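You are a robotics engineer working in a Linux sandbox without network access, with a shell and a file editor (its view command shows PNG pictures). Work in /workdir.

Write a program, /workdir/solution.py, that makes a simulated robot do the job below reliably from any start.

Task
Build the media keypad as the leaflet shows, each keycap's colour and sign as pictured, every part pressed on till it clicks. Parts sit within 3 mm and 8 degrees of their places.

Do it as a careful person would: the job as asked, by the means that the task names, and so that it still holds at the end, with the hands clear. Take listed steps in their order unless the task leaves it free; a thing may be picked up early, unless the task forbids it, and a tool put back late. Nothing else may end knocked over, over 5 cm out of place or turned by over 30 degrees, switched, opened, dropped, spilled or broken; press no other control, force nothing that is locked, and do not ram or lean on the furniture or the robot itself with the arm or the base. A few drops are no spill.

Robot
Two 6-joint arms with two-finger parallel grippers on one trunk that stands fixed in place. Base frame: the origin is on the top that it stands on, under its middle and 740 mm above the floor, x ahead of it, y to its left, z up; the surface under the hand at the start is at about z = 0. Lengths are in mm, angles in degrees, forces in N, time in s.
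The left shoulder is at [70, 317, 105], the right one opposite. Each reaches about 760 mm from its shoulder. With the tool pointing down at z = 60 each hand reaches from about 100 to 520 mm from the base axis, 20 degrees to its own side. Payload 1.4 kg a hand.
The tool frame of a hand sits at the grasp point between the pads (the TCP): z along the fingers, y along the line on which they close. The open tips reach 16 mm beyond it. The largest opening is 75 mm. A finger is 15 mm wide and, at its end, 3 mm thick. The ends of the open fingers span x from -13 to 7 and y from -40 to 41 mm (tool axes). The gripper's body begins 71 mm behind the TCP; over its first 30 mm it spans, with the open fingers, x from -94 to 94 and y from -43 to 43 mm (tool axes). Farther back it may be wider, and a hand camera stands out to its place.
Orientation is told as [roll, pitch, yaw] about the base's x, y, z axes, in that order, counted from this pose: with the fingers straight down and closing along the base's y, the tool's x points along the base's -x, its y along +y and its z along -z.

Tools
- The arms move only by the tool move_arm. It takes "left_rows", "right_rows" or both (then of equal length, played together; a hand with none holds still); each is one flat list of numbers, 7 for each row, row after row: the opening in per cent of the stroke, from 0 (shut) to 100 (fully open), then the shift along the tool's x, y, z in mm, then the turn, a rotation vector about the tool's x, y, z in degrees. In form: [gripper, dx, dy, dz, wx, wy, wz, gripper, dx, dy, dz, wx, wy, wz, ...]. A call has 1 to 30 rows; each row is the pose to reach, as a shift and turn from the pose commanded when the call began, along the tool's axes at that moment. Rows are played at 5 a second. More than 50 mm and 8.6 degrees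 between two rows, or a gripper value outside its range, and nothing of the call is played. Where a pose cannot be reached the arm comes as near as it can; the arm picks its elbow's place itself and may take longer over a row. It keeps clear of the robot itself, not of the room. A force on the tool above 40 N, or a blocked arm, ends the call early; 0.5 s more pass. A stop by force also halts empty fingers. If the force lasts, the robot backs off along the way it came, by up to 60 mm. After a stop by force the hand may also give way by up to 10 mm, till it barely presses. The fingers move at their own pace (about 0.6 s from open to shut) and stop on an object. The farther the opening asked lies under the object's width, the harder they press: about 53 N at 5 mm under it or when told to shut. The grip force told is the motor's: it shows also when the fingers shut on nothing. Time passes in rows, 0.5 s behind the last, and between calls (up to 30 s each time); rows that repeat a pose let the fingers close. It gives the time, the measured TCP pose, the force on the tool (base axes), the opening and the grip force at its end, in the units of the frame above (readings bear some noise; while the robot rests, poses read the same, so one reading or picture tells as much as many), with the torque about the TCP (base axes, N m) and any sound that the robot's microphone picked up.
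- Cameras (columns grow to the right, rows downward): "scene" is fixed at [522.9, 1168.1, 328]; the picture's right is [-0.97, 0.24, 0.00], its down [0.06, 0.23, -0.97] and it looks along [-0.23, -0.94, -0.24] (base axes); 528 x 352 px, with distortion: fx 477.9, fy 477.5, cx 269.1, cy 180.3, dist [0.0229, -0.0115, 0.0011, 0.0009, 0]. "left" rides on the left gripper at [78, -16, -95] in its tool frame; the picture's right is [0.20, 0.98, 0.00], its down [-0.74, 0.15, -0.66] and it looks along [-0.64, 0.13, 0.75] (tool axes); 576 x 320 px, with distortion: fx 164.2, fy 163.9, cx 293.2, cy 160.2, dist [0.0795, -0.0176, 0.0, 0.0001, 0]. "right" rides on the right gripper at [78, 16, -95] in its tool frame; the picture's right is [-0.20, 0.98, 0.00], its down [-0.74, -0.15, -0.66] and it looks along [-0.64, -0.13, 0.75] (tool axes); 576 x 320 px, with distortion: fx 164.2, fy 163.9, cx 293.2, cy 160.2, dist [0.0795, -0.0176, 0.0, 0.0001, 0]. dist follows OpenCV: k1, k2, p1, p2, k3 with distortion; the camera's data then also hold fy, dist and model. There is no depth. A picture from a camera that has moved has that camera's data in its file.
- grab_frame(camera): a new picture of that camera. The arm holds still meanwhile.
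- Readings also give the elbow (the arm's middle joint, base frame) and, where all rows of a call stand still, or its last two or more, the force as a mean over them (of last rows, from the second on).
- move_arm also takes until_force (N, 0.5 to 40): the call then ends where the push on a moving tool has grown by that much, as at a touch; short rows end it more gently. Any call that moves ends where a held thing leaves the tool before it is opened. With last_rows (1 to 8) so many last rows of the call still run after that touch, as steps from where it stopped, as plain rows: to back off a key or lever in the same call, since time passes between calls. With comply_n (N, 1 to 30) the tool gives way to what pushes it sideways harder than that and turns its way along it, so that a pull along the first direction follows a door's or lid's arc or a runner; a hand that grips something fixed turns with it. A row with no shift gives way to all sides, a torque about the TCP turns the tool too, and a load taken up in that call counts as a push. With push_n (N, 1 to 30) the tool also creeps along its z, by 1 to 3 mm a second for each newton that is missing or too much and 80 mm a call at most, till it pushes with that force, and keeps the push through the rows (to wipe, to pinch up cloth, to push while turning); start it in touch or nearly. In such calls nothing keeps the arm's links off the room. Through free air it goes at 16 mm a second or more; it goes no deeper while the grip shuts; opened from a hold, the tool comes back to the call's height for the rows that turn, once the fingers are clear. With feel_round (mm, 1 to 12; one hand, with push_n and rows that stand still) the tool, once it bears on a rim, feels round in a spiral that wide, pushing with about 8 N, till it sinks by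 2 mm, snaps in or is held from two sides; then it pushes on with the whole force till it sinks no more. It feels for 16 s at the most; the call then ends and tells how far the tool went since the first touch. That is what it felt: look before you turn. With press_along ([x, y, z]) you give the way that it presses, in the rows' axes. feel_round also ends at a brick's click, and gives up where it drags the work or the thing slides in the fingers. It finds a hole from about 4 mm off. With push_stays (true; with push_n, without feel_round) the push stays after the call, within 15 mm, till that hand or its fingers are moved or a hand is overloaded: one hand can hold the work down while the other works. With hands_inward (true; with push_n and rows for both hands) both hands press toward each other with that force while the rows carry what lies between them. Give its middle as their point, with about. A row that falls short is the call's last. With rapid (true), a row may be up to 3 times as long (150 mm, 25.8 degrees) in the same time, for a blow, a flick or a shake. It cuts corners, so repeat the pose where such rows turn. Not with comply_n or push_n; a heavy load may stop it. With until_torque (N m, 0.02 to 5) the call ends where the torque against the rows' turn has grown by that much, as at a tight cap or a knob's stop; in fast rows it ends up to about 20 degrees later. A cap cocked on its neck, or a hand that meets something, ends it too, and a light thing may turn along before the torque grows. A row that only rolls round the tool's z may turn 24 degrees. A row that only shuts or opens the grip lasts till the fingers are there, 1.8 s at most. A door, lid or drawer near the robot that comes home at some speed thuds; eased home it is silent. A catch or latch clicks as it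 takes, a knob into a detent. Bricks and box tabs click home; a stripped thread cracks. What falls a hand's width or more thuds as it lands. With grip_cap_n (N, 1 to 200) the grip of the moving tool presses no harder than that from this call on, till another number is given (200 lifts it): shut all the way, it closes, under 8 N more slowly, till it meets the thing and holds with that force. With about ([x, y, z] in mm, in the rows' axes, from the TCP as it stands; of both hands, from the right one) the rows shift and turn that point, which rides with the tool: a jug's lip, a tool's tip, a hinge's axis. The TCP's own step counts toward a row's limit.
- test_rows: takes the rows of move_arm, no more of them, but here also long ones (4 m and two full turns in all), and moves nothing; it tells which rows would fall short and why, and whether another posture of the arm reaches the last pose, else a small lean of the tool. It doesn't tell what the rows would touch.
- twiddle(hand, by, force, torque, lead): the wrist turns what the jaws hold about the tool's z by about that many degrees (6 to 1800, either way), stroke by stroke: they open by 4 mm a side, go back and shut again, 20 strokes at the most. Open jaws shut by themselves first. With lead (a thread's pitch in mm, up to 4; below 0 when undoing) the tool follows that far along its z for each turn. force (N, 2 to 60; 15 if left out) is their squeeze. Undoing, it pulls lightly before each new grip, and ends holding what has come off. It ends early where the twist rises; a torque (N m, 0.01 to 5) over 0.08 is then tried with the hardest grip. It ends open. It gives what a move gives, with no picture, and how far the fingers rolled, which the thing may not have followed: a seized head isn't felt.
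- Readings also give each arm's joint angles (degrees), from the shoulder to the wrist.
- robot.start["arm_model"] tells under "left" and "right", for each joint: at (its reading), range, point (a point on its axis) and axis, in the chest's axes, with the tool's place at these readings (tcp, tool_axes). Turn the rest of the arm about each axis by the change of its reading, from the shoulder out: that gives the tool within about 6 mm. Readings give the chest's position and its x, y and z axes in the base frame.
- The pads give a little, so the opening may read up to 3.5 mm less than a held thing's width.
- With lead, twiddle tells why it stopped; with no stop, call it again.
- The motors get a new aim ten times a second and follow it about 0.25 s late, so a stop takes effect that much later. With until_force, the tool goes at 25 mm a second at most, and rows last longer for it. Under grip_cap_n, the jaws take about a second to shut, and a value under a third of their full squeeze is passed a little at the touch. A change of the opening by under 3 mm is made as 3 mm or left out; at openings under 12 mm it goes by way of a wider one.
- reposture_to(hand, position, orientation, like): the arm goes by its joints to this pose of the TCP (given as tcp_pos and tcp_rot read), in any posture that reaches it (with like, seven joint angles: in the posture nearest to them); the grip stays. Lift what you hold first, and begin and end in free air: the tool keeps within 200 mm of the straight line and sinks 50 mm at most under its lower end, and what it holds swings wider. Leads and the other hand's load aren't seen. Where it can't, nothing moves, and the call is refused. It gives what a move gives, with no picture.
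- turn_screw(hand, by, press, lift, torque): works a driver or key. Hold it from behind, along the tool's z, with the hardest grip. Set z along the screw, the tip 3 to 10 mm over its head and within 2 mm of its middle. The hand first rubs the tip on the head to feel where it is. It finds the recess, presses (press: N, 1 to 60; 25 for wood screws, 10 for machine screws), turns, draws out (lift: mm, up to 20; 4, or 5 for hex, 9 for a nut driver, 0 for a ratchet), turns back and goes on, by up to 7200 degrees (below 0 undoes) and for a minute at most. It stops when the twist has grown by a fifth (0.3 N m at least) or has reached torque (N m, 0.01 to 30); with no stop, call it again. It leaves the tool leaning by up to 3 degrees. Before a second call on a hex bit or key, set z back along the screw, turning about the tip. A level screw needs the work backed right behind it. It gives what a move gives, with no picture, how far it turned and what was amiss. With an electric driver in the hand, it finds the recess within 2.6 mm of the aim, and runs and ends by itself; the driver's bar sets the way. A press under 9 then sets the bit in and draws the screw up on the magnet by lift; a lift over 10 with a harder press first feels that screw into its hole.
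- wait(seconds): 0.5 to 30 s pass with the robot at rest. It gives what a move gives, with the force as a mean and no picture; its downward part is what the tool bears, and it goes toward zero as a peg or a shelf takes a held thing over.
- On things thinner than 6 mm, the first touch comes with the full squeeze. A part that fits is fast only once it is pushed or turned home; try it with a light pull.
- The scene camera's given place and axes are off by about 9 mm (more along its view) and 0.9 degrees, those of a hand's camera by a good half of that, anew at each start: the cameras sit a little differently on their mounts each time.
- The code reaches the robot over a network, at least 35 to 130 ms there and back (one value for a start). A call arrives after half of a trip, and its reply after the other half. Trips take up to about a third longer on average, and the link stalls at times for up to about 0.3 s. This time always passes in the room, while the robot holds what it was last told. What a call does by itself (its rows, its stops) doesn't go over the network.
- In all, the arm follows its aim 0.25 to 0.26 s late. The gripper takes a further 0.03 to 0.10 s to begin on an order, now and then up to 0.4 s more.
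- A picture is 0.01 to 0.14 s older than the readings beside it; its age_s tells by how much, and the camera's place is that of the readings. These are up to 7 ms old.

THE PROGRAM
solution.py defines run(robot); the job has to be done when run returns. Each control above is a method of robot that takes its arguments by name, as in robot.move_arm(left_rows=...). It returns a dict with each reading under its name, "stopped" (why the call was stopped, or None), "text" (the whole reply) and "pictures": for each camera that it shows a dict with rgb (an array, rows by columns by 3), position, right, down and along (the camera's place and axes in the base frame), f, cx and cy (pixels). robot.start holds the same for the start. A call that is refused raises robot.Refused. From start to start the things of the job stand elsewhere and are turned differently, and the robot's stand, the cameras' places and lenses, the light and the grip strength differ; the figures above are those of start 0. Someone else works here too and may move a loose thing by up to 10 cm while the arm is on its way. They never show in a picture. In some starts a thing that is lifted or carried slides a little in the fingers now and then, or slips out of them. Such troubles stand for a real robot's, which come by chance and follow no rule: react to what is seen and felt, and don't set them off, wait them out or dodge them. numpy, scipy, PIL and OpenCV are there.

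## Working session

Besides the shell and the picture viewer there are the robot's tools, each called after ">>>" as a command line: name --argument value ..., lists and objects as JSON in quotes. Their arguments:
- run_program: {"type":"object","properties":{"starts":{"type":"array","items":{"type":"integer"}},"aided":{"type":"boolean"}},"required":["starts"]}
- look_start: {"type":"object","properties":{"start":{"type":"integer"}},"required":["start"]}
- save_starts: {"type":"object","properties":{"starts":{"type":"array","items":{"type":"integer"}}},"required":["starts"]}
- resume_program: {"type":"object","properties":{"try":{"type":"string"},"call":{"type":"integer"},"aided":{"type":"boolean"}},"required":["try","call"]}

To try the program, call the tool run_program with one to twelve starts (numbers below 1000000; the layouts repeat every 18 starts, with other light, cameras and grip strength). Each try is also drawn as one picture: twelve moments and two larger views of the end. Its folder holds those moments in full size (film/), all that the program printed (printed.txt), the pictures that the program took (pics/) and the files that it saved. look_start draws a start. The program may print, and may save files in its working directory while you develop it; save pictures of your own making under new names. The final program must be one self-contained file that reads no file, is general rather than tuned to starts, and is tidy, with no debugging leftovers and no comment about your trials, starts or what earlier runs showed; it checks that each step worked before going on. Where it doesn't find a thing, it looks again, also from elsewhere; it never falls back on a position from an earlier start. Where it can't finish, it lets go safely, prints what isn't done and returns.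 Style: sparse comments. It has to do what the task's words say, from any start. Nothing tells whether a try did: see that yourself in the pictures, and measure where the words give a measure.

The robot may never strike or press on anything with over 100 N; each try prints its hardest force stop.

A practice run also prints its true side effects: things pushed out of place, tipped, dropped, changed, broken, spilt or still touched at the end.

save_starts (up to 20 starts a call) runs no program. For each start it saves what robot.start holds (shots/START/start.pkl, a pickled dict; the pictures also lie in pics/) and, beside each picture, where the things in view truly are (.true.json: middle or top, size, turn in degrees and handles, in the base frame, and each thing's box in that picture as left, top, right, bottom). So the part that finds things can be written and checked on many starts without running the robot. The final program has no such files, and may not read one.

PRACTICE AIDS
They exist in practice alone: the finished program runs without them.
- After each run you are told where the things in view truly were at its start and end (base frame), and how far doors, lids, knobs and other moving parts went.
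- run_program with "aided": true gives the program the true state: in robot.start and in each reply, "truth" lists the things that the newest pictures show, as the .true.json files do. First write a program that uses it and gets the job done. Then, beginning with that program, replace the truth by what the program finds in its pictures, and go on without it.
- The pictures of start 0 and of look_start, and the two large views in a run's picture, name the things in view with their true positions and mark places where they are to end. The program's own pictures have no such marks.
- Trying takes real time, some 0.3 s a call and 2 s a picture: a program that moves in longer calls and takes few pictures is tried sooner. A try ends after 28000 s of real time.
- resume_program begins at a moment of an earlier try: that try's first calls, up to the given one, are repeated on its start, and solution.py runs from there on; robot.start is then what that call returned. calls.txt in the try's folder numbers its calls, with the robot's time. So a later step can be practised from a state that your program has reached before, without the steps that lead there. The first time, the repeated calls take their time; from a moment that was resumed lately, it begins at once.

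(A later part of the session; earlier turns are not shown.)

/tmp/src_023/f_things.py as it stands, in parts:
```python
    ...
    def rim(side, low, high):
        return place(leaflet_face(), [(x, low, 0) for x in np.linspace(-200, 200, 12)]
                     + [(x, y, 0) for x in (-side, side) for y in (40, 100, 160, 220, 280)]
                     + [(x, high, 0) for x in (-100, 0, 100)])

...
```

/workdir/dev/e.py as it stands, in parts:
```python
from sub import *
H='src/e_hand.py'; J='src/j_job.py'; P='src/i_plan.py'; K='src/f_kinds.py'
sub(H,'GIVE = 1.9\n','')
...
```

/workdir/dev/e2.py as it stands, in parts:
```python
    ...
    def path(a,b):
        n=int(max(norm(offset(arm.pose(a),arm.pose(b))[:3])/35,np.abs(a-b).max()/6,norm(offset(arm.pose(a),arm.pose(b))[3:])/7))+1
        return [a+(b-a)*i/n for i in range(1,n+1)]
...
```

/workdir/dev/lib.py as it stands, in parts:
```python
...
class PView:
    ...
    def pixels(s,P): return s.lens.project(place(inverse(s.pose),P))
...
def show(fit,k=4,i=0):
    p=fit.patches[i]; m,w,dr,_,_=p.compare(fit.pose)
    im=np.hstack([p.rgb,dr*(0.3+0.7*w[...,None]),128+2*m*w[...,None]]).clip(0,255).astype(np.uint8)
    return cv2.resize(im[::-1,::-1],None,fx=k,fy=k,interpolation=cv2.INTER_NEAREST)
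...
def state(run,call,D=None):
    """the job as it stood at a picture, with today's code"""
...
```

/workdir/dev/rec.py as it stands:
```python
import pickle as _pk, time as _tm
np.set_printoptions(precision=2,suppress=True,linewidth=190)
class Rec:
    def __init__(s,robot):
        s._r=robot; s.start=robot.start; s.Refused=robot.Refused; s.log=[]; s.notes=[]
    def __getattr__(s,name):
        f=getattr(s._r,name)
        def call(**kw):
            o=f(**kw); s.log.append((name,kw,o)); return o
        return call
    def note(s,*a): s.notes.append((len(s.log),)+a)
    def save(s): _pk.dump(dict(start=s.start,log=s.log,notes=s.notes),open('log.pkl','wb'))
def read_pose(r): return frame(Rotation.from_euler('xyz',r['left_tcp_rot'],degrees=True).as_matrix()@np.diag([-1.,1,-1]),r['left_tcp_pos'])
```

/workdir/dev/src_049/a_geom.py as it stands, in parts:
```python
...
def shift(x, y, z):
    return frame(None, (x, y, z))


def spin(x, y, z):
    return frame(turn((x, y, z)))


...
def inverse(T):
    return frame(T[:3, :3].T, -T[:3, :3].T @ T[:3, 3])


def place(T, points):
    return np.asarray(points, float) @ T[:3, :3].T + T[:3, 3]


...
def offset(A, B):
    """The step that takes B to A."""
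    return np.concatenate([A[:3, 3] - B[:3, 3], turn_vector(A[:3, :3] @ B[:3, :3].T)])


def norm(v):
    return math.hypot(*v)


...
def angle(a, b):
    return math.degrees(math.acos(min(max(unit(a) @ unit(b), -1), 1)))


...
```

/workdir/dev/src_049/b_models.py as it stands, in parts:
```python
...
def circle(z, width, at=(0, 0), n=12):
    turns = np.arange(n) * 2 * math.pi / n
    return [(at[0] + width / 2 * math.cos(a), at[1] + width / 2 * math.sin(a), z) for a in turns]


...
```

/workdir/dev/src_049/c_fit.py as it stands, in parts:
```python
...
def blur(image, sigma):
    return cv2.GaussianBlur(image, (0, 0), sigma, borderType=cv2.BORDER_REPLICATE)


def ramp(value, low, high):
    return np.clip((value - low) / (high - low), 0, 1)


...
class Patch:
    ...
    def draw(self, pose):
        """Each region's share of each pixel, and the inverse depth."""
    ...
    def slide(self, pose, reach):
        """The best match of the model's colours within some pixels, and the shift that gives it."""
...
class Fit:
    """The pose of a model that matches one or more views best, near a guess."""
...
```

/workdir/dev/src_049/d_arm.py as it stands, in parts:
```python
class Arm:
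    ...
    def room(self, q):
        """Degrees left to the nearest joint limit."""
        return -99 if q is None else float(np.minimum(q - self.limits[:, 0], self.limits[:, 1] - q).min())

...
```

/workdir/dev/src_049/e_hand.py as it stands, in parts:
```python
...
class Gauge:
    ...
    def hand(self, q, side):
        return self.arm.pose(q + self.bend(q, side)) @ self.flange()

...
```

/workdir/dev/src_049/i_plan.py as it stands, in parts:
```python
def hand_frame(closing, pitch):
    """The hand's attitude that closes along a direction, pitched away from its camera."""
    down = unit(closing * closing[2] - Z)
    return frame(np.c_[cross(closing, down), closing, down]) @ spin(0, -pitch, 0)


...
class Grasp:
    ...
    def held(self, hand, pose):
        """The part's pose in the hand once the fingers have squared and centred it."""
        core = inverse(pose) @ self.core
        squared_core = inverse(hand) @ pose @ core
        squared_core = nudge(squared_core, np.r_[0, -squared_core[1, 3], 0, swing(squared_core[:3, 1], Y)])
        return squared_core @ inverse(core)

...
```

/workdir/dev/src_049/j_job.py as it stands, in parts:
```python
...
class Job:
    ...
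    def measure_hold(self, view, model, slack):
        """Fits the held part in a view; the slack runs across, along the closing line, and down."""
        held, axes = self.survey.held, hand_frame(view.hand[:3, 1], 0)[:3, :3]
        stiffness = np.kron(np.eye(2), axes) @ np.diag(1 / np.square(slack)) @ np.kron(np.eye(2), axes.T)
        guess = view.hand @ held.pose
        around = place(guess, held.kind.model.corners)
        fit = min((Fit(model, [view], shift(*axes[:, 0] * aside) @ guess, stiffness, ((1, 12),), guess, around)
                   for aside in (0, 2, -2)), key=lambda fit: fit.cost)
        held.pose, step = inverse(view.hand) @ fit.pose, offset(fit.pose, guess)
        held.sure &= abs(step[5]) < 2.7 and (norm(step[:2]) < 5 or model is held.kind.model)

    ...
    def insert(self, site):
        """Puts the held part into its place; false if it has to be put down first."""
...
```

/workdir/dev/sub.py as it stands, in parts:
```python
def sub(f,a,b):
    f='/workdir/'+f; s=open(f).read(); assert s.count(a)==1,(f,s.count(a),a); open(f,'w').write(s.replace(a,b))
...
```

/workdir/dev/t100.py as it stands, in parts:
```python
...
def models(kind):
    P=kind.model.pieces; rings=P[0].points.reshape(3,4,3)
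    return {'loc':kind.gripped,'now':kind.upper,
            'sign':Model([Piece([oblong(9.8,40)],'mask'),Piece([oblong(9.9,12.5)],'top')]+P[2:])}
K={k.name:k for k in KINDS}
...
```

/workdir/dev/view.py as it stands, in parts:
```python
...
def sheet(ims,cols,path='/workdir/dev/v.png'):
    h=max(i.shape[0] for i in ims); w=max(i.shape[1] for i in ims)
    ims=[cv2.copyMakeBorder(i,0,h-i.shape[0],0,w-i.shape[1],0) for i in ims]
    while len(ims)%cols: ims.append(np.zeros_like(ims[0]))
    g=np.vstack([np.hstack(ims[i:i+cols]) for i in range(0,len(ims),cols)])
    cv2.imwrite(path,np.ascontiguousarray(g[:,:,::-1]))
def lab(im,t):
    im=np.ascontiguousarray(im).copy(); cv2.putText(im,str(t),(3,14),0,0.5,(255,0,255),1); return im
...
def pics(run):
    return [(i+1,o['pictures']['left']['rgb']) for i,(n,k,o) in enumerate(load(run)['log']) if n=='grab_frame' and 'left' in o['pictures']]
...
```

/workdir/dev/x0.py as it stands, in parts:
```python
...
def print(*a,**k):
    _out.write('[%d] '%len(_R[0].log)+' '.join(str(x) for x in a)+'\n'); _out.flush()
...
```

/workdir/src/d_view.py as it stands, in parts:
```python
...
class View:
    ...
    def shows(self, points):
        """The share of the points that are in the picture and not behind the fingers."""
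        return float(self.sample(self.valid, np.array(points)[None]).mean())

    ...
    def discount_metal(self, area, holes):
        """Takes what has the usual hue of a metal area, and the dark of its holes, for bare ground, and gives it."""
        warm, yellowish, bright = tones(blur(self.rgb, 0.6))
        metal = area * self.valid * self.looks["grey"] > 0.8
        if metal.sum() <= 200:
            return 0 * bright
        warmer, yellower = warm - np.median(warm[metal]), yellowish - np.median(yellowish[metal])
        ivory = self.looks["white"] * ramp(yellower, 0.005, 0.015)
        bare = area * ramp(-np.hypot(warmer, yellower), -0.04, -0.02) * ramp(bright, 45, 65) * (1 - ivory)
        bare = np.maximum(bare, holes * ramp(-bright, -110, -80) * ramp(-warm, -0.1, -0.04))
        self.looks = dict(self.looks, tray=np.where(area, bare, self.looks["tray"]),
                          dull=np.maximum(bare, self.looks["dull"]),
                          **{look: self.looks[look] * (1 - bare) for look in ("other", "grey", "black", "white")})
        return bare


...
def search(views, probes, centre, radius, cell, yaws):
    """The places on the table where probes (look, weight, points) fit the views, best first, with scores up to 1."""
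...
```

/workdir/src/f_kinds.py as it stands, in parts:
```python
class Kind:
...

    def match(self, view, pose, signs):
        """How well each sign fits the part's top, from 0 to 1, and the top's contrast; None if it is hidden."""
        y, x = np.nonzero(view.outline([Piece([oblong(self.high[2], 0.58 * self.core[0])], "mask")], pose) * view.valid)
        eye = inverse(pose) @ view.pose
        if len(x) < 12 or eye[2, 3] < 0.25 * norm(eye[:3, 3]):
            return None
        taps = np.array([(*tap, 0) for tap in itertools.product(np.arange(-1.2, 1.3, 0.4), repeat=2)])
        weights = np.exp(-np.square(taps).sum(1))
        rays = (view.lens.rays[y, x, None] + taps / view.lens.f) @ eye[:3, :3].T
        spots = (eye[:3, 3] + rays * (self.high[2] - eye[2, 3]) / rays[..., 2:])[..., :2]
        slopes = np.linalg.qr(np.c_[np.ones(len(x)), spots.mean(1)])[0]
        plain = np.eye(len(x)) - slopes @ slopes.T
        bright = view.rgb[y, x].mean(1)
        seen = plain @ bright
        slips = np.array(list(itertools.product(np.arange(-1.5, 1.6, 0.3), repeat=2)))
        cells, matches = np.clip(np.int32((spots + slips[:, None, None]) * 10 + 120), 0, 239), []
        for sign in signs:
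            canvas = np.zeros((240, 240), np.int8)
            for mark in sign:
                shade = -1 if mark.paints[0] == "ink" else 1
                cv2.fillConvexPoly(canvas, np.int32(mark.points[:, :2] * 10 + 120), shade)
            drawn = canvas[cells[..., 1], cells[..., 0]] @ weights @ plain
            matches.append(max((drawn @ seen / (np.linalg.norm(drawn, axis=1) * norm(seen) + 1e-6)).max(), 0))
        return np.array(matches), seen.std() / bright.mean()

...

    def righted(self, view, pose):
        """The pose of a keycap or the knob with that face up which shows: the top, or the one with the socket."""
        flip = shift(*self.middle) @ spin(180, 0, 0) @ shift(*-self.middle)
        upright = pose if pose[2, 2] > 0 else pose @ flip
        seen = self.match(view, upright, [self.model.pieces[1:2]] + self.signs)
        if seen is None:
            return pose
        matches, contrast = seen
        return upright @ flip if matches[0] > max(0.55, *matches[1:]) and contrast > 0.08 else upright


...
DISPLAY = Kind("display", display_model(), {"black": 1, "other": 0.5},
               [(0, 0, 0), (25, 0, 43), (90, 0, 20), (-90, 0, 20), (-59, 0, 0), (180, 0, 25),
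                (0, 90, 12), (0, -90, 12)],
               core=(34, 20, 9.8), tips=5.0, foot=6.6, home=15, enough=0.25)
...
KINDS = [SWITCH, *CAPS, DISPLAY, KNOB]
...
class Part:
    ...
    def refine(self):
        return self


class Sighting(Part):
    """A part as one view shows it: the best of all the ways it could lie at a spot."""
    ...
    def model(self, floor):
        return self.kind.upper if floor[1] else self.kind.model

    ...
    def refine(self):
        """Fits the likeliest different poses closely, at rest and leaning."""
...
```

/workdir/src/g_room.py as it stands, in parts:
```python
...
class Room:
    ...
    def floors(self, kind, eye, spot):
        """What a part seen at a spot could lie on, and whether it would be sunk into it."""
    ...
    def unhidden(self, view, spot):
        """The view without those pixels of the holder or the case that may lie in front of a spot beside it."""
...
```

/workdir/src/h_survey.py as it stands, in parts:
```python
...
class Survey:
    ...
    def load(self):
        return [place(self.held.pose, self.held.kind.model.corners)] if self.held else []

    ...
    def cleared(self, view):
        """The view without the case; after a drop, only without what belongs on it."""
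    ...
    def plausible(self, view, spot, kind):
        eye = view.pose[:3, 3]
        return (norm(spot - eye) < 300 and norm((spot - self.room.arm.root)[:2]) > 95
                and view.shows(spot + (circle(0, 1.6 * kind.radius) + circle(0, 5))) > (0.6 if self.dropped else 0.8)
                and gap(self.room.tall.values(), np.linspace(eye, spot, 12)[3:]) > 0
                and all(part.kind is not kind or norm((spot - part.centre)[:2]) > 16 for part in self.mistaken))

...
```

```bash
cd /workdir; cat > /tmp/q.py <<'E'
import pickle,numpy as np
np.set_printoptions(precision=1,suppress=True,linewidth=170)
R=pickle.load(open('/tmp/t100.pkl','rb'))
for run,name,seq,pose,res in R:
    a,b=np.array(res['loc']),np.array(res['sign'])
    if abs(a-b)[:,0].max()>0.6 or np.ptp(b[:,0])>1.0: print(run,name[:4],seq,pose[:3,3],'%.2f'%pose[2,2],'loc',a[:,0],'now',np.array(res['now'])[:,0],'sign',b[:,0])
E
python /tmp/q.py
```

```text
042_start276 gree [421, 424, 430] [ 2.1 -0.1 17.1] -1.00 loc [0.  1.2 1.2] now [-0.   1.2  1.3] sign [-0.   1.2  1.3]
042_start276 yell [490, 493, 499] [ 1.2 -0.3 17.9] -0.99 loc [0.1 1.6 1.2] now [-0.   0.9  0.8] sign [0.1 1.7 1.4]
042_start277 purp [457, 460, 468] [ 0.   0.3 19. ] -1.00 loc [0.1 0.1 0.1] now [ 0.   0.  -0.1] sign [-0.1  2.1  2.1]
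044_start269 purp [502, 505, 512] [ 0.7  0.  18.9] -0.99 loc [-0.   2.1  1.9] now [-0.3  2.   1.9] sign [0.1 2.2 2. ]
044_start292 blue [422, 425, 431] [ 1.8  0.2 18.6] -1.00 loc [ 0.  -0.   1.1] now [ 0.  -0.   1.1] sign [ 0.  -0.   1.3]
044_start292 purp [490, 493, 499] [ 2.3  0.2 19.2] -1.00 loc [-0.   0.9  1.1] now [-0.1  0.8  1. ] sign [0.1 1.2 1.1]
044_start292 yell [523, 526, 532] [ 1.3 -0.2 17.4] -1.00 loc [ 0.  -0.   0.9] now [-0.2 -0.2  0.8] sign [-0.1  0.   1.2]
044_start294 purp [454, 457, 463] [ 1.1 -0.1 19.7] -0.99 loc [-0.   0.   0.1] now [-0.2 -0.3 -0.3] sign [0.  5.1 5.1]
050_start303 blue [392, 395, 402] [-0.9  0.1 18.7] -0.99 loc [0.  0.1 2. ] now [-0.1 -0.   0. ] sign [0. 0. 0.]
050_start304 whit [234, 237, 243] [ 0.6  0.4 18.3] -0.99 loc [-0.   0.2 -3.3] now [ 0.  -1.2 -3.1] sign [ 0.1 -0.   0. ]
050_start304 whit [374, 377, 383] [-2.5  0.5 18.3] -0.99 loc [-0.   0.4 -3.5] now [-0.4 -0.1 -0.2] sign [0.3 0.3 0.2]
050_start304 whit [508, 511, 517] [-2.2  0.4 18.1] -0.99 loc [-0.   1.  -3.1] now [0.  0.3 0.2] sign [0.2 0.7 0.7]
050_start304 yell [558, 561, 567] [ 1.9  0.  18.4] -1.00 loc [0.1 0.4 0.3] now [-1.8  0.  -0.1] sign [1.2 0.2 0.2]
```

```bash
cd /workdir; cat > dev/t101.py <<'E'
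from lib import *
from t100 import models,K
ims=[]
for run,c0,c in (('042_start277',457,460),('044_start294',454,457),('050_start303',392,402),('050_start304',234,243),('050_start304',558,558)):
    D=V.load(run); st={n[0]:n[2] for n in D['notes'] if n[1]=='state'}; ks=sorted(st); h=st[ks[ks.index(c0)+1]]['held']; kind=K[h[0]]
    J,v=state(run,c,D); guess=v.hand@h[1]; axes=hand_frame(v.hand[:3,1],0)[:3,:3]
    stiff=np.kron(np.eye(2),axes)@np.diag(1/np.square((3,0.3,0.1,0.3,0.3,0.7)))@np.kron(np.eye(2),axes.T); around=place(guess,kind.model.corners)
    for name in ('sign','loc'):
      for aside in (0,2,-2):
        f=Fit(models(kind)[name],[v],shift(*axes[:,0]*aside)@guess,stiff,((1,12),),guess,around)
        d=offset(inverse(v.hand)@f.pose,h[1]); print(run,c,name,aside,d[[0,1,5]],'cost %.1f area %d'%(f.cost,f.area))
        if name=='sign': ims.append(V.lab(show(f,3),'%d %d %.1f'%(c,aside,d[0])))
V.sheet(ims,3)
E
cd dev; python t101.py
```

```text
042_start277 460 sign 0 [-0.05 -0.11  0.11] cost 88.5 area 189
042_start277 460 sign 2 [2.11 0.16 0.18] cost 79.5 area 195
042_start277 460 sign -2 [-1.77 -0.19 -0.55] cost 106.8 area 184
042_start277 460 loc 0 [ 0.07 -0.15 -0.3 ] cost 342.7 area 624
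042_start277 460 loc 2 [ 0.08 -0.18 -0.29] cost 342.4 area 626
042_start277 460 loc -2 [ 0.09 -0.15 -0.29] cost 342.0 area 626
044_start294 457 sign 0 [ 0.25  0.06 -0.  ] cost 95.5 area 132
044_start294 457 sign 2 [ 5.05  0.15 -0.06] cost 54.6 area 141
044_start294 457 sign -2 [-2.13  0.21 -0.09] cost 148.4 area 128
044_start294 457 loc 0 [ 0.03  0.06 -0.26] cost 291.2 area 432
044_start294 457 loc 2 [ 0.04  0.06 -0.16] cost 292.1 area 432
044_start294 457 loc -2 [ 0.01  0.08 -0.32] cost 291.2 area 432
050_start303 402 sign 0 [ 0.  0. -0.] cost 91.1 area 120
050_start303 402 sign 2 [-0.01 -0.    0.43] cost 92.6 area 121
050_start303 402 sign -2 [-0.02  0.01  0.62] cost 93.3 area 120
050_start303 402 loc 0 [ 0.21 -0.01 -0.2 ] cost 313.7 area 348
050_start303 402 loc 2 [1.97 0.04 0.83] cost 281.4 area 373
050_start303 402 loc -2 [ 0.04  0.03 -0.33] cost 315.2 area 345
050_start304 243 sign 0 [-0. -0.  0.] cost 12.3 area 134
050_start304 243 sign 2 [ 0.    0.01 -0.12] cost 12.2 area 133
050_start304 243 sign -2 [-0.04  0.01 -0.01] cost 12.5 area 135
050_start304 243 loc 0 [ 0.01 -0.03  0.05] cost 252.8 area 410
050_start304 243 loc 2 [ 0.14 -0.05  0.03] cost 250.4 area 413
050_start304 243 loc -2 [-3.27 -0.34 -0.35] cost 229.2 area 373
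050_start304 558 sign 0 [0.56 0.08 0.21] cost 44.3 area 125
050_start304 558 sign 2 [ 1.15 -0.02  0.19] cost 43.7 area 129
050_start304 558 sign -2 [0.56 0.08 0.21] cost 44.3 area 125
050_start304 558 loc 0 [0.07 0.   0.11] cost 231.9 area 424
050_start304 558 loc 2 [ 1.88 -0.44  0.42] cost 248.5 area 451
050_start304 558 loc -2 [-1.24  0.13 -0.14] cost 250.0 area 402
```

View /workdir/dev/v.png

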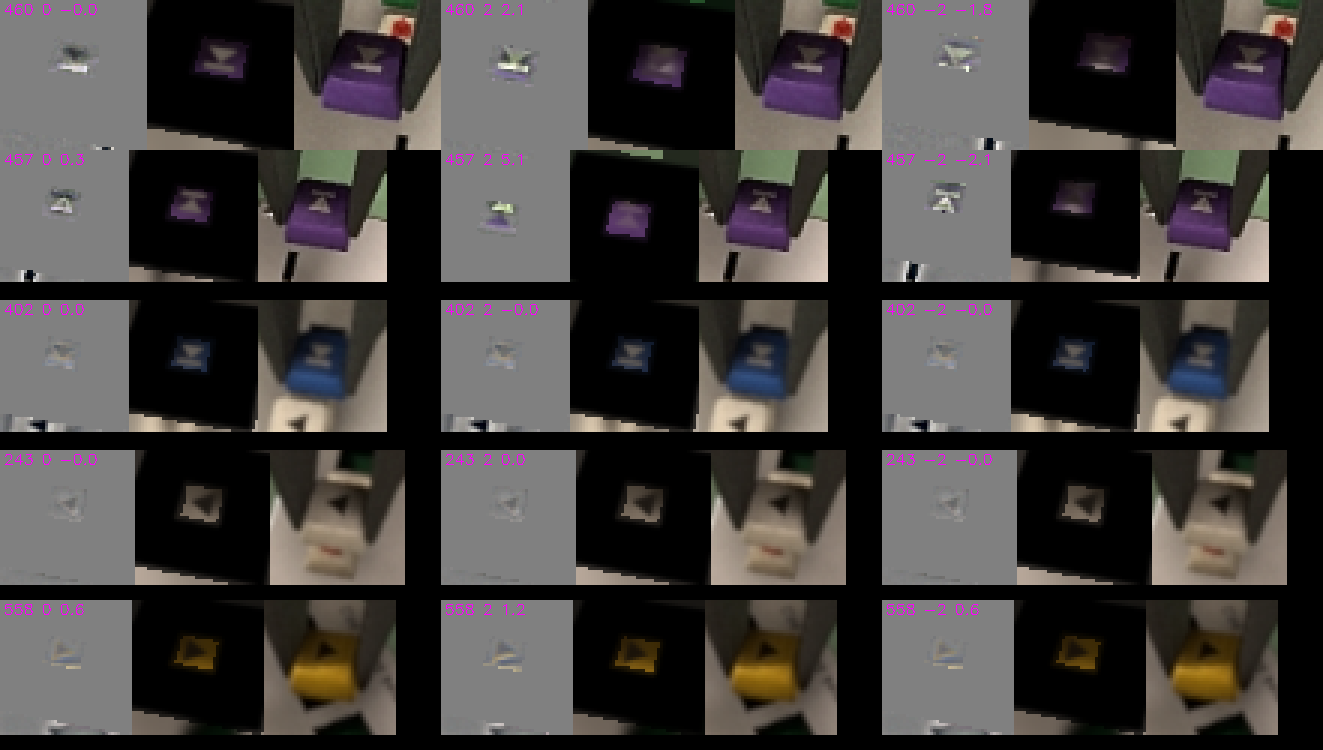

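```bash
cd /workdir; python - <<'E'
import sys; sys.path.insert(0,'dev')
from sub import sub
sub('src/f_kinds.py','''    def match(self, view, pose, signs):''','''    def match(self, view, pose, signs, leeway=1.5):''')
sub('src/f_kinds.py','''np.arange(-1.5, 1.6, 0.3), repeat=2)))
        cells''','''np.arange(-leeway, leeway + 0.1, 0.3), repeat=2)))
        cells''')
E
cat > dev/t102.py <<'E'
from lib import *
import multiprocessing as mp
K={k.name:k for k in KINDS}
R=pickle.load(open('/tmp/t100.pkl','rb'))
def job(run):
    D=V.load(run); out=[]
    for _,name,seq,pose,res in [r for r in R if r[0]==run]:
        kind=K[name]
        for n,c in enumerate(seq):
            J,v=state(run,c,D); guess=v.hand@pose; axes=hand_frame(v.hand[:3,1],0)[:3,:3]
            stiff=np.kron(np.eye(2),axes)@np.diag(1/np.square((3,0.3,0.1,0.3,0.3,0.7)))@np.kron(np.eye(2),axes.T); around=place(guess,kind.model.corners)
            rows=[]
            for aside in (0,2,-2,4,-4,6,-6):
                f=Fit(kind.gripped,[v],shift(*axes[:,0]*aside)@guess,stiff,((1,12),),guess,around)
                m=kind.match(v,f.pose,kind.signs,0.3)
                rows.append((offset(inverse(v.hand)@f.pose,pose)[0],f.cost,m[0].max() if m else -1))
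            out.append((run,name,c,np.median([res[k][n][0] for k in res]) if c!=243 else 0,np.array(rows)))
    return out
if __name__=='__main__':
    with mp.Pool(2) as P: O=sum(P.map(job,sorted({r[0] for r in R}),1),[])
    pickle.dump(O,open('/tmp/t102.pkl','wb'))
    for run,name,c,ref,rows in O:
        a=[rows[:k][rows[:k,1].argmin(),0] for k in (3,7)]+[rows[:k][rows[:k,2].argmax(),0] for k in (3,7)]+[rows[0,0]]
        if abs(np.array(a)-ref).max()>0.5: print(run,name[:4],c,'ref %.1f'%ref,'cost3,7 match3,7 single',np.round(a,1),'best match %.2f'%rows[:,2].max())
    print(len(O),np.percentile([r[4][:,2].max() for r in O],[0,1,5,50]))
E
time python dev/t102.py
```

```text
050_start303 blue 402 ref 0.0 cost3,7 match3,7 single [2.  7.9 0.  0.  0.2] best match 0.96
050_start304 whit 243 ref 0.0 cost3,7 match3,7 single [-3.3 -3.3  0.1  0.1  0. ] best match 0.90
050_start304 whit 383 ref -0.2 cost3,7 match3,7 single [-3.5 -3.5  0.3  0.3  0.3] best match 0.90
050_start304 whit 517 ref 0.2 cost3,7 match3,7 single [-3.1 -3.1  0.8  0.8  0.6] best match 0.90
483 [0.76 0.84 0.88 0.95]
real	1m52.483s
user	3m37.705s
sys	0m2.626s
```

```bash
cd /workdir; python - <<'E'
import sys; sys.path.insert(0,'dev')
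from sub import sub
sub('src/j_job.py','''        around = place(guess, held.kind.model.corners)
        fit = min((Fit(model, [view], shift(*axes[:, 0] * aside) @ guess, stiffness, ((1, 12),), guess, around)
                   for aside in (0, 2, -2)), key=lambda fit: fit.cost)
''','''        around, signed = place(guess, held.kind.model.corners), held.kind.marks and model is held.kind.gripped
        fits = [Fit(model, [view], shift(*axes[:, 0] * aside) @ guess, stiffness, ((1, 12),), guess, around)
                for aside in ((0, 2, -2, 4, -4) if signed else (0, 2, -2))]
        fit = min(fits, key=lambda fit: (-held.kind.legible(view, fit.pose) if signed else 0, fit.cost))
''')
sub('src/f_kinds.py','''    def righted(self''','''    def legible(self, view, pose):
        """How well a keycap's sign shows just where a pose puts it; zero if it hardly does."""
        seen = self.match(view, pose, self.signs, 0.3)
        return seen[0].max() if seen and seen[0].max() > 0.6 else 0

    def righted(self''')
E
V=eased W=150 bash dev/o.sh 050_start306 355 772 | grep -v "settled\|sink\|track" | head -70;  V=eased W=150 bash dev/o.sh 050_start308 500 1010 | grep -v "settled\|sink\|track" | head -90
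```

```text
[355] display: it slipped out; trying again
[357]   examine None 
[359]   examine None 
[363] found holder [494 472 -134]
[363] display: it is not where it was; trying again
[403]   examine None 
[405]   examine None 
[407] found tray [162 133 54]
[407] display: it is not where it was; trying again
[435]   examine None 
[437]   examine None 
[439] found tray [163 135 51]
[439] display: it is not where it was; trying again
[470]   examine None 
[472]   examine None 
[474] found tray [162 133 54]
[474] display: it is not where it was; trying again
[502]   examine None 
[504]   examine None 
[506] found tray [165 132 54]
[506] display: it is not where it was; trying again
[555]   examine None 
[557]   examine [74.1 220.3 24.4] y-83 t13 m0.13 fl(0, False) lean1 moved 18.7 
[558]   STROKE False
[560] found tray [165 132 53]
[560] display: no way to grasp it; trying again
[562]   examine None 
[564]   examine None 
[566] found tray [166 132 54]
[566] display: it is not where it was; trying again
[633]   examine None 
[635]   examine None 
[637] found tray [164 134 52]
[637] display: it is not where it was; trying again
[639]   examine None 
[641]   examine [41.5 219.8 7.3] y101 t25 m0.20 fl(0, False) lean0 moved 36.4 
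[641]   STROKE False
[643] found tray [166 133 53]
[643] display: no way to grasp it; trying again
[645]   examine [36.8 218.1 21.6] y93 t23 m0.34 fl(0, False) lean1 moved 15.2 
[648]   examine None 
[650] found tray [166 133 53]
[650] display: it is not where it was; trying again
[652]   examine None 
[654]   examine None 
[656] found tray [166 131 54]
[656] display: it is not where it was; trying again
[707]   examine None 
[709]   examine None 
[711] found tray [164 132 53]
[711] display: it is not where it was; trying again
[772] Stopped: no display is to be seen.
[772] Not fitted: display, knob
[501]   feel 1.7 F7
[504]   grip err [0.0 0.1 0.7] dz -0.7
[506]    hold step [-1.9 0.3 0.6] [0.3 -0.1 -0.5] at [1.4 -0.2 20.2] w 32.8 sure True
[507] DROP in row 16 of 18
[508] display: it slipped out; trying again
[510]   examine None displa[322 263 27] y-14 t90;
[512]   examine None displa[322 263 27] y-14 t90;
[514] found tray [161 137 42]
[514] display: it is not where it was; trying again
[564]   examine None 
[566]   examine [73.2 207.4 19.3] y0 t31 m0.36 fl(0, False) lean1 moved 35.8 
[576]   examine [66.2 212.4 26.2] y-89 t17 m0.11 fl(0, False) lean1 moved 11.1 
[576]   STROKE False
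[578] found tray [161 137 42]
[578] display: no way to grasp it; trying again
[580]   examine None 
[582]   examine None 
[584] found tray [161 137 43]
[584] display: it is not where it was; trying again
[633]    !! stopped in row 17 (left hand): the arm was blocked (arm near the robot's body); the commanded pose is now the measured one None F [0.2 -0.
[633] display: the arm did not get there; trying again
[638]   examine None 
[640]   examine [77.4 206.4 22.3] y-170 t33 m0.42 fl(0, False) lean1 moved 29.6 
[652]   examine None 
[654] found tray [161 137 42]
[654] display: it is not where it was; trying again
[692]   examine None 
[694]   examine None 
[696]   examine None 
[698] found tray [161 137 43]
[698] display: it is not where it was; trying again
[753]   examine None 
[755]   examine [66.2 213.2 26.2] y-83 t8 m0.09 fl(0, False) lean1 moved 7.1 
[756]   STROKE False
[758] found tray [161 137 43]
[758] display: no way to grasp it; trying again
[760]   examine None 
[762]   examine None 
[764] found tray [161 137 42]
[764] display: it is not where it was; trying again
[793]   examine [59.7 206.5 6.9] y1 t24 m0.09 fl(0, False) lean0 moved 36.1 
[808]   examine None 
[810] found tray [161 137 43]
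[810] display: it is not where it was; trying again
[859]   examine [62.9 207.2 19.2] y0 t33 m0.16 fl(0, False) lean1 moved 26.5 
[866]   examine None 
[868] found tray [161 137 42]
[868] display: it is not where it was; trying again
[927]   examine None 
[929]   examine [61.8 207.1 20.9] y0 t29 m0.10 fl(0, False) lean1 moved 29.2 
[933]   examine None 
[935] found tray [161 137 42]
[935] display: it is not where it was; trying again
[944]   examine None displa[322 263 27] y-14 t90;
[947]   examine None displa[322 263 27] y-14 t90;
[949]   examine [325.7 259.6 26.2] y-11 t89 m0.29 fl(16.8, False) lean0 moved 9.3 displa[322 263 27] y-14 t90;
[952]   examine None displa[322 263 27] y-14 t90;
[955] found tray [160 137 43]
[955] display: it is not where it was; trying again
[1007]    !! stopped in row 14 (left hand): the arm was blocked (arm near the robot's body); the commanded pose is now the measured one None F [-0.8 0
[1007] display: the arm did not get there; trying again
[1007] Stopped: the display could not be fitted.
[1008] Not fitted: display, knob
```

```bash
cd /workdir; cat > dev/t103.py <<'E'
from lib import *
K=DISPLAY; ims=[]
for run,lo,hi,case,at in (('050_start306',355,470,(353,346,-33),(365,342,26)),('050_start308',508,570,(306,279,-62),(322,263,27)),('050_start308',940,953,(306,279,-62),(322,263,27))):
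  D=V.load(run); P=dict(V.pics(run))
  for c in [c for c in P if lo<c<hi]:
    try: J,v=state(run,c,D)
    except IndexError: continue
    S=J.survey; S.dropped=True; view=S.cleared(v); eye=v.pose[:3,3]
    ca=S.places['case']; near=place(ca,place(inverse(shift(*case[:2],17)@spin(0,0,case[2])),at))
    if norm(near-eye)>250 or v.shows(near+np.array(circle(0,5)))<0.5: continue
    near9=eye+(near-eye)*(9-eye[2])/(near[2]-eye[2])
    sc,pose=next(search([view],K.probes,near9,25,2.5,[0])); spot=pose[:3,3]+9*Z; fl=S.room.floors(K,eye,spot)
    p=Sighting(K,S.room.unhidden(view,spot),spot,fl,True); m0=p.merit
    pt=p.patches[p.floor]; cov=1-pt.draw(p.pose)[1]; rim=(blur(cov,3.0)>0.03)&(blur(cov,1.0)<0.03)&pt.valid
    own=pt.slide(p.pose,0)[0]/((cov*(0.3+0.7*pt.valid)).sum()+5); rm=(1-pt.bare)[rim].sum()/(rim.sum()+1)
    p.refine(); print(run[-3:],c,'hit %.2f'%sc,'off %.0f'%norm(spot-near9),'plaus',S.plausible(view,spot,K),fl,p.floor,'merit %.2f own %.2f rim %.2f refined %.2f'%(m0,own,rm,p.merit),'tilt %d'%angle(p.pose[:3,2],Z),p.centre-near)
    u=view.pixels(near).astype(int); sl=np.s_[max(u[1]-40,0):u[1]+40,max(u[0]-40,0):u[0]+40]
    col=[view.rgb[sl],np.dstack([view.looks['tray'][sl]*255,view.looks['black'][sl]*255,view.valid[sl]*150])]
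    ims.append(V.lab(cv2.resize(np.vstack(col).clip(0,255).astype(np.uint8),None,fx=2.5,fy=2.5,interpolation=0),c))
V.sheet(ims[:21],7)
E
python dev/t103.py
```

```text
306 357 hit 0.58 off 35 plaus False [(16.8, False), (16.8, True)] (16.8, False) merit -0.65 own -0.07 rim 0.59 refined -0.51 tilt 58 [-27.22  26.11   1.13]
306 359 hit 0.74 off 19 plaus True [(16.8, False), (16.8, True)] (16.8, False) merit -0.23 own -0.11 rim 0.11 refined -0.21 tilt 58 [-18.02  24.     0.51]
308 510 hit 0.76 off 13 plaus True [(16.8, False), (16.8, True)] (16.8, False) merit -0.24 own -0.15 rim 0.09 refined -0.12 tilt 89 [-2.57 -1.99  0.2 ]
308 512 hit 0.94 off 11 plaus True [(16.8, False), (16.8, True)] (16.8, False) merit -0.13 own -0.07 rim 0.06 refined -0.07 tilt 90 [-0.32  0.35  0.54]
308 518 hit 0.83 off 18 plaus True [(16.8, False), (16.8, True)] (16.8, False) merit -0.14 own -0.10 rim 0.05 refined 0.15 tilt 91 [-37.55  11.26   8.41]
308 520 hit 0.92 off 9 plaus True [(16.8, False), (16.8, True)] (16.8, False) merit 0.16 own 0.19 rim 0.03 refined 0.17 tilt 59 [-19.66  -2.86   0.23]
308 538 hit 0.97 off 8 plaus True [(16.8, False), (16.8, True)] (16.8, False) merit 0.18 own 0.21 rim 0.03 refined 0.16 tilt 59 [-12.71  -6.13   0.15]
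308 558 hit 0.89 off 16 plaus True [(16.8, False), (16.8, True)] (16.8, False) merit 0.00 own 0.07 rim 0.07 refined -0.01 tilt 58 [-25.34  10.84   0.07]
308 941 hit 0.91 off 9 plaus True [(16.8, False), (16.8, True)] (16.8, False) merit 0.14 own 0.18 rim 0.05 refined 0.19 tilt 58 [-19.76  -3.81   0.16]
308 944 hit 0.69 off 25 plaus True [(16.8, False), (16.8, True)] (16.8, False) merit 0.11 own 0.30 rim 0.19 refined 0.17 tilt 89 [-2.95 30.79  7.55]
308 947 hit 0.83 off 6 plaus True [(16.8, False), (16.8, True)] (16.8, False) merit 0.03 own 0.08 rim 0.05 refined 0.11 tilt 89 [ 0.51 -0.97  0.92]
308 949 hit 0.97 off 8 plaus True [(16.8, False), (16.8, True)] (16.8, False) merit 0.27 own 0.30 rim 0.03 refined 0.29 tilt 89 [-0.19  0.68 -0.33]
308 952 hit 0.39 off 4 plaus True [(16.8, False), (16.8, True)] (16.8, False) merit -0.79 own -0.57 rim 0.22 refined -0.81 tilt 89 [ 2.95 14.78  6.61]
```

View /workdir/dev/v.png

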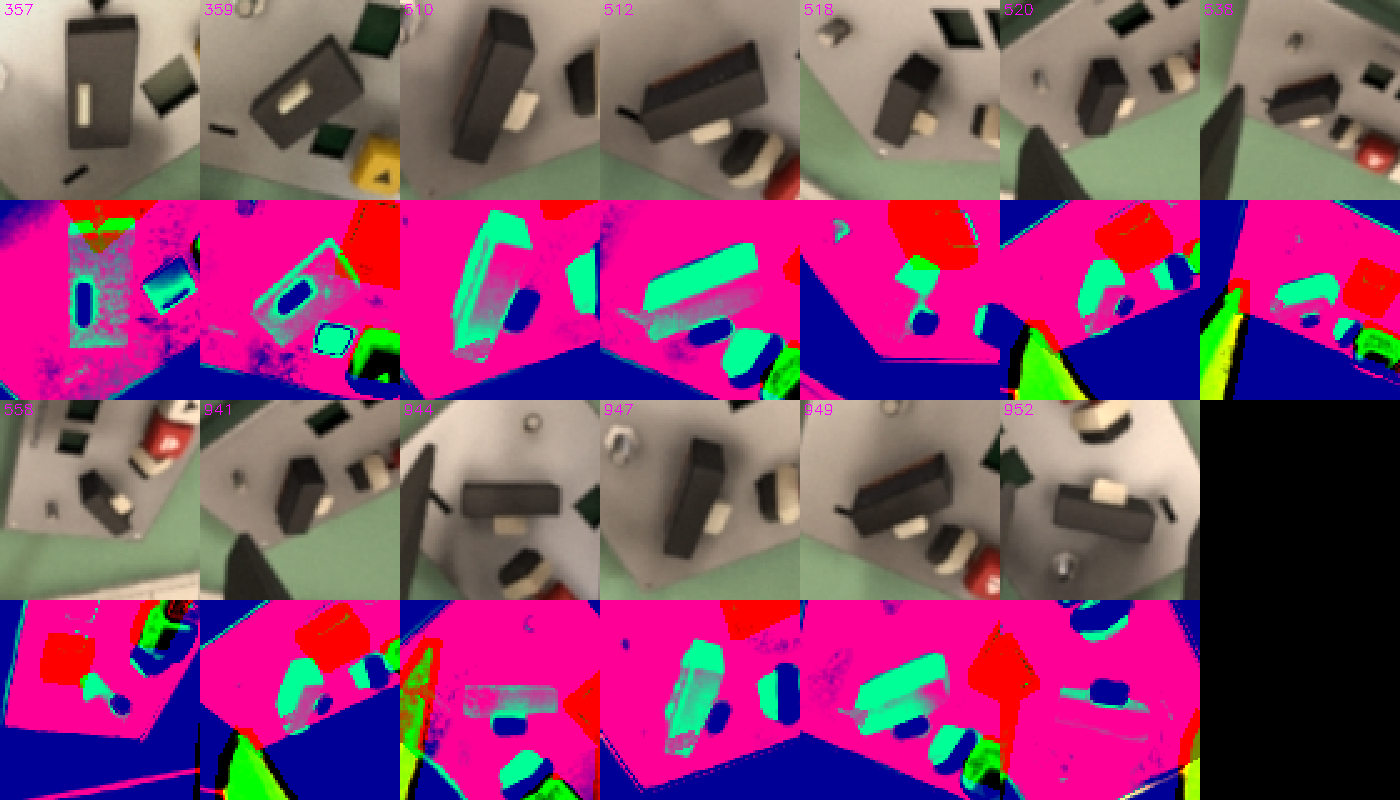

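```bash
cd /workdir; python - <<'E'
import sys; sys.path.insert(0,'dev')
from sub import sub
sub('src/d_view.py','''        bare = area * ramp(-np.hypot(warmer, yellower), -0.04, -0.02) * ramp(bright, 45, 65) * (1 - ivory)
''','''        light = ramp(bright / np.median(bright[metal]), 0.5, 0.62)
        bare = area * ramp(-np.hypot(warmer, yellower), -0.04, -0.02) * light * (1 - ivory)
''')
E
python dev/t103.py
```

```text
306 357 hit 0.84 off 6 plaus True [(16.8, False), (16.8, True)] (16.8, False) merit 0.20 own 0.37 rim 0.17 refined 0.25 tilt 180 [-1.53 -1.29 -0.63]
306 359 hit 0.92 off 6 plaus True [(16.8, False), (16.8, True)] (16.8, False) merit 0.65 own 0.75 rim 0.11 refined 0.72 tilt 180 [-0.28  0.15 -1.38]
308 510 hit 0.88 off 13 plaus True [(16.8, False), (16.8, True)] (16.8, False) merit 0.46 own 0.65 rim 0.18 refined 0.43 tilt 90 [-2.68 -2.13  0.29]
308 512 hit 0.87 off 5 plaus True [(16.8, False), (16.8, True)] (16.8, False) merit 0.47 own 0.72 rim 0.25 refined 0.72 tilt 90 [-0.28  0.33  0.58]
308 518 hit 0.88 off 2 plaus True [(16.8, False), (16.8, True)] (16.8, False) merit 0.28 own 0.40 rim 0.13 refined 0.56 tilt 90 [-1.18  5.37  0.39]
308 520 hit 0.86 off 9 plaus True [(16.8, False), (16.8, True)] (16.8, False) merit 0.53 own 0.66 rim 0.13 refined 0.57 tilt 89 [-2.99  1.63  0.28]
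308 538 hit 0.92 off 6 plaus True [(16.8, False), (16.8, True)] (16.8, False) merit 0.49 own 0.55 rim 0.06 refined 0.52 tilt 90 [-1.16  1.33  0.07]
308 558 hit 0.91 off 4 plaus True [(16.8, False), (16.8, True)] (16.8, False) merit 0.40 own 0.47 rim 0.07 refined 0.43 tilt 90 [1.14 3.82 0.32]
308 941 hit 0.85 off 9 plaus True [(16.8, False), (16.8, True)] (16.8, False) merit 0.51 own 0.63 rim 0.12 refined 0.56 tilt 90 [-3.32  1.11  0.29]
308 944 hit 0.89 off 4 plaus True [(16.8, False), (16.8, True)] (16.8, False) merit 0.62 own 0.63 rim 0.02 refined 0.74 tilt 90 [-1.12  1.62 -0.1 ]
308 947 hit 0.92 off 8 plaus True [(16.8, False), (16.8, True)] (16.8, False) merit 0.48 own 0.57 rim 0.09 refined 0.60 tilt 89 [ 0.38 -0.99  1.02]
308 949 hit 0.89 off 5 plaus True [(16.8, False), (16.8, True)] (16.8, False) merit 0.45 own 0.67 rim 0.22 refined 0.69 tilt 89 [-0.22  0.87 -0.34]
308 952 hit 0.81 off 8 plaus True [(16.8, False), (16.8, True)] (16.8, False) merit 0.52 own 0.75 rim 0.24 refined 0.69 tilt 89 [ 0.59 -0.62  0.61]
```

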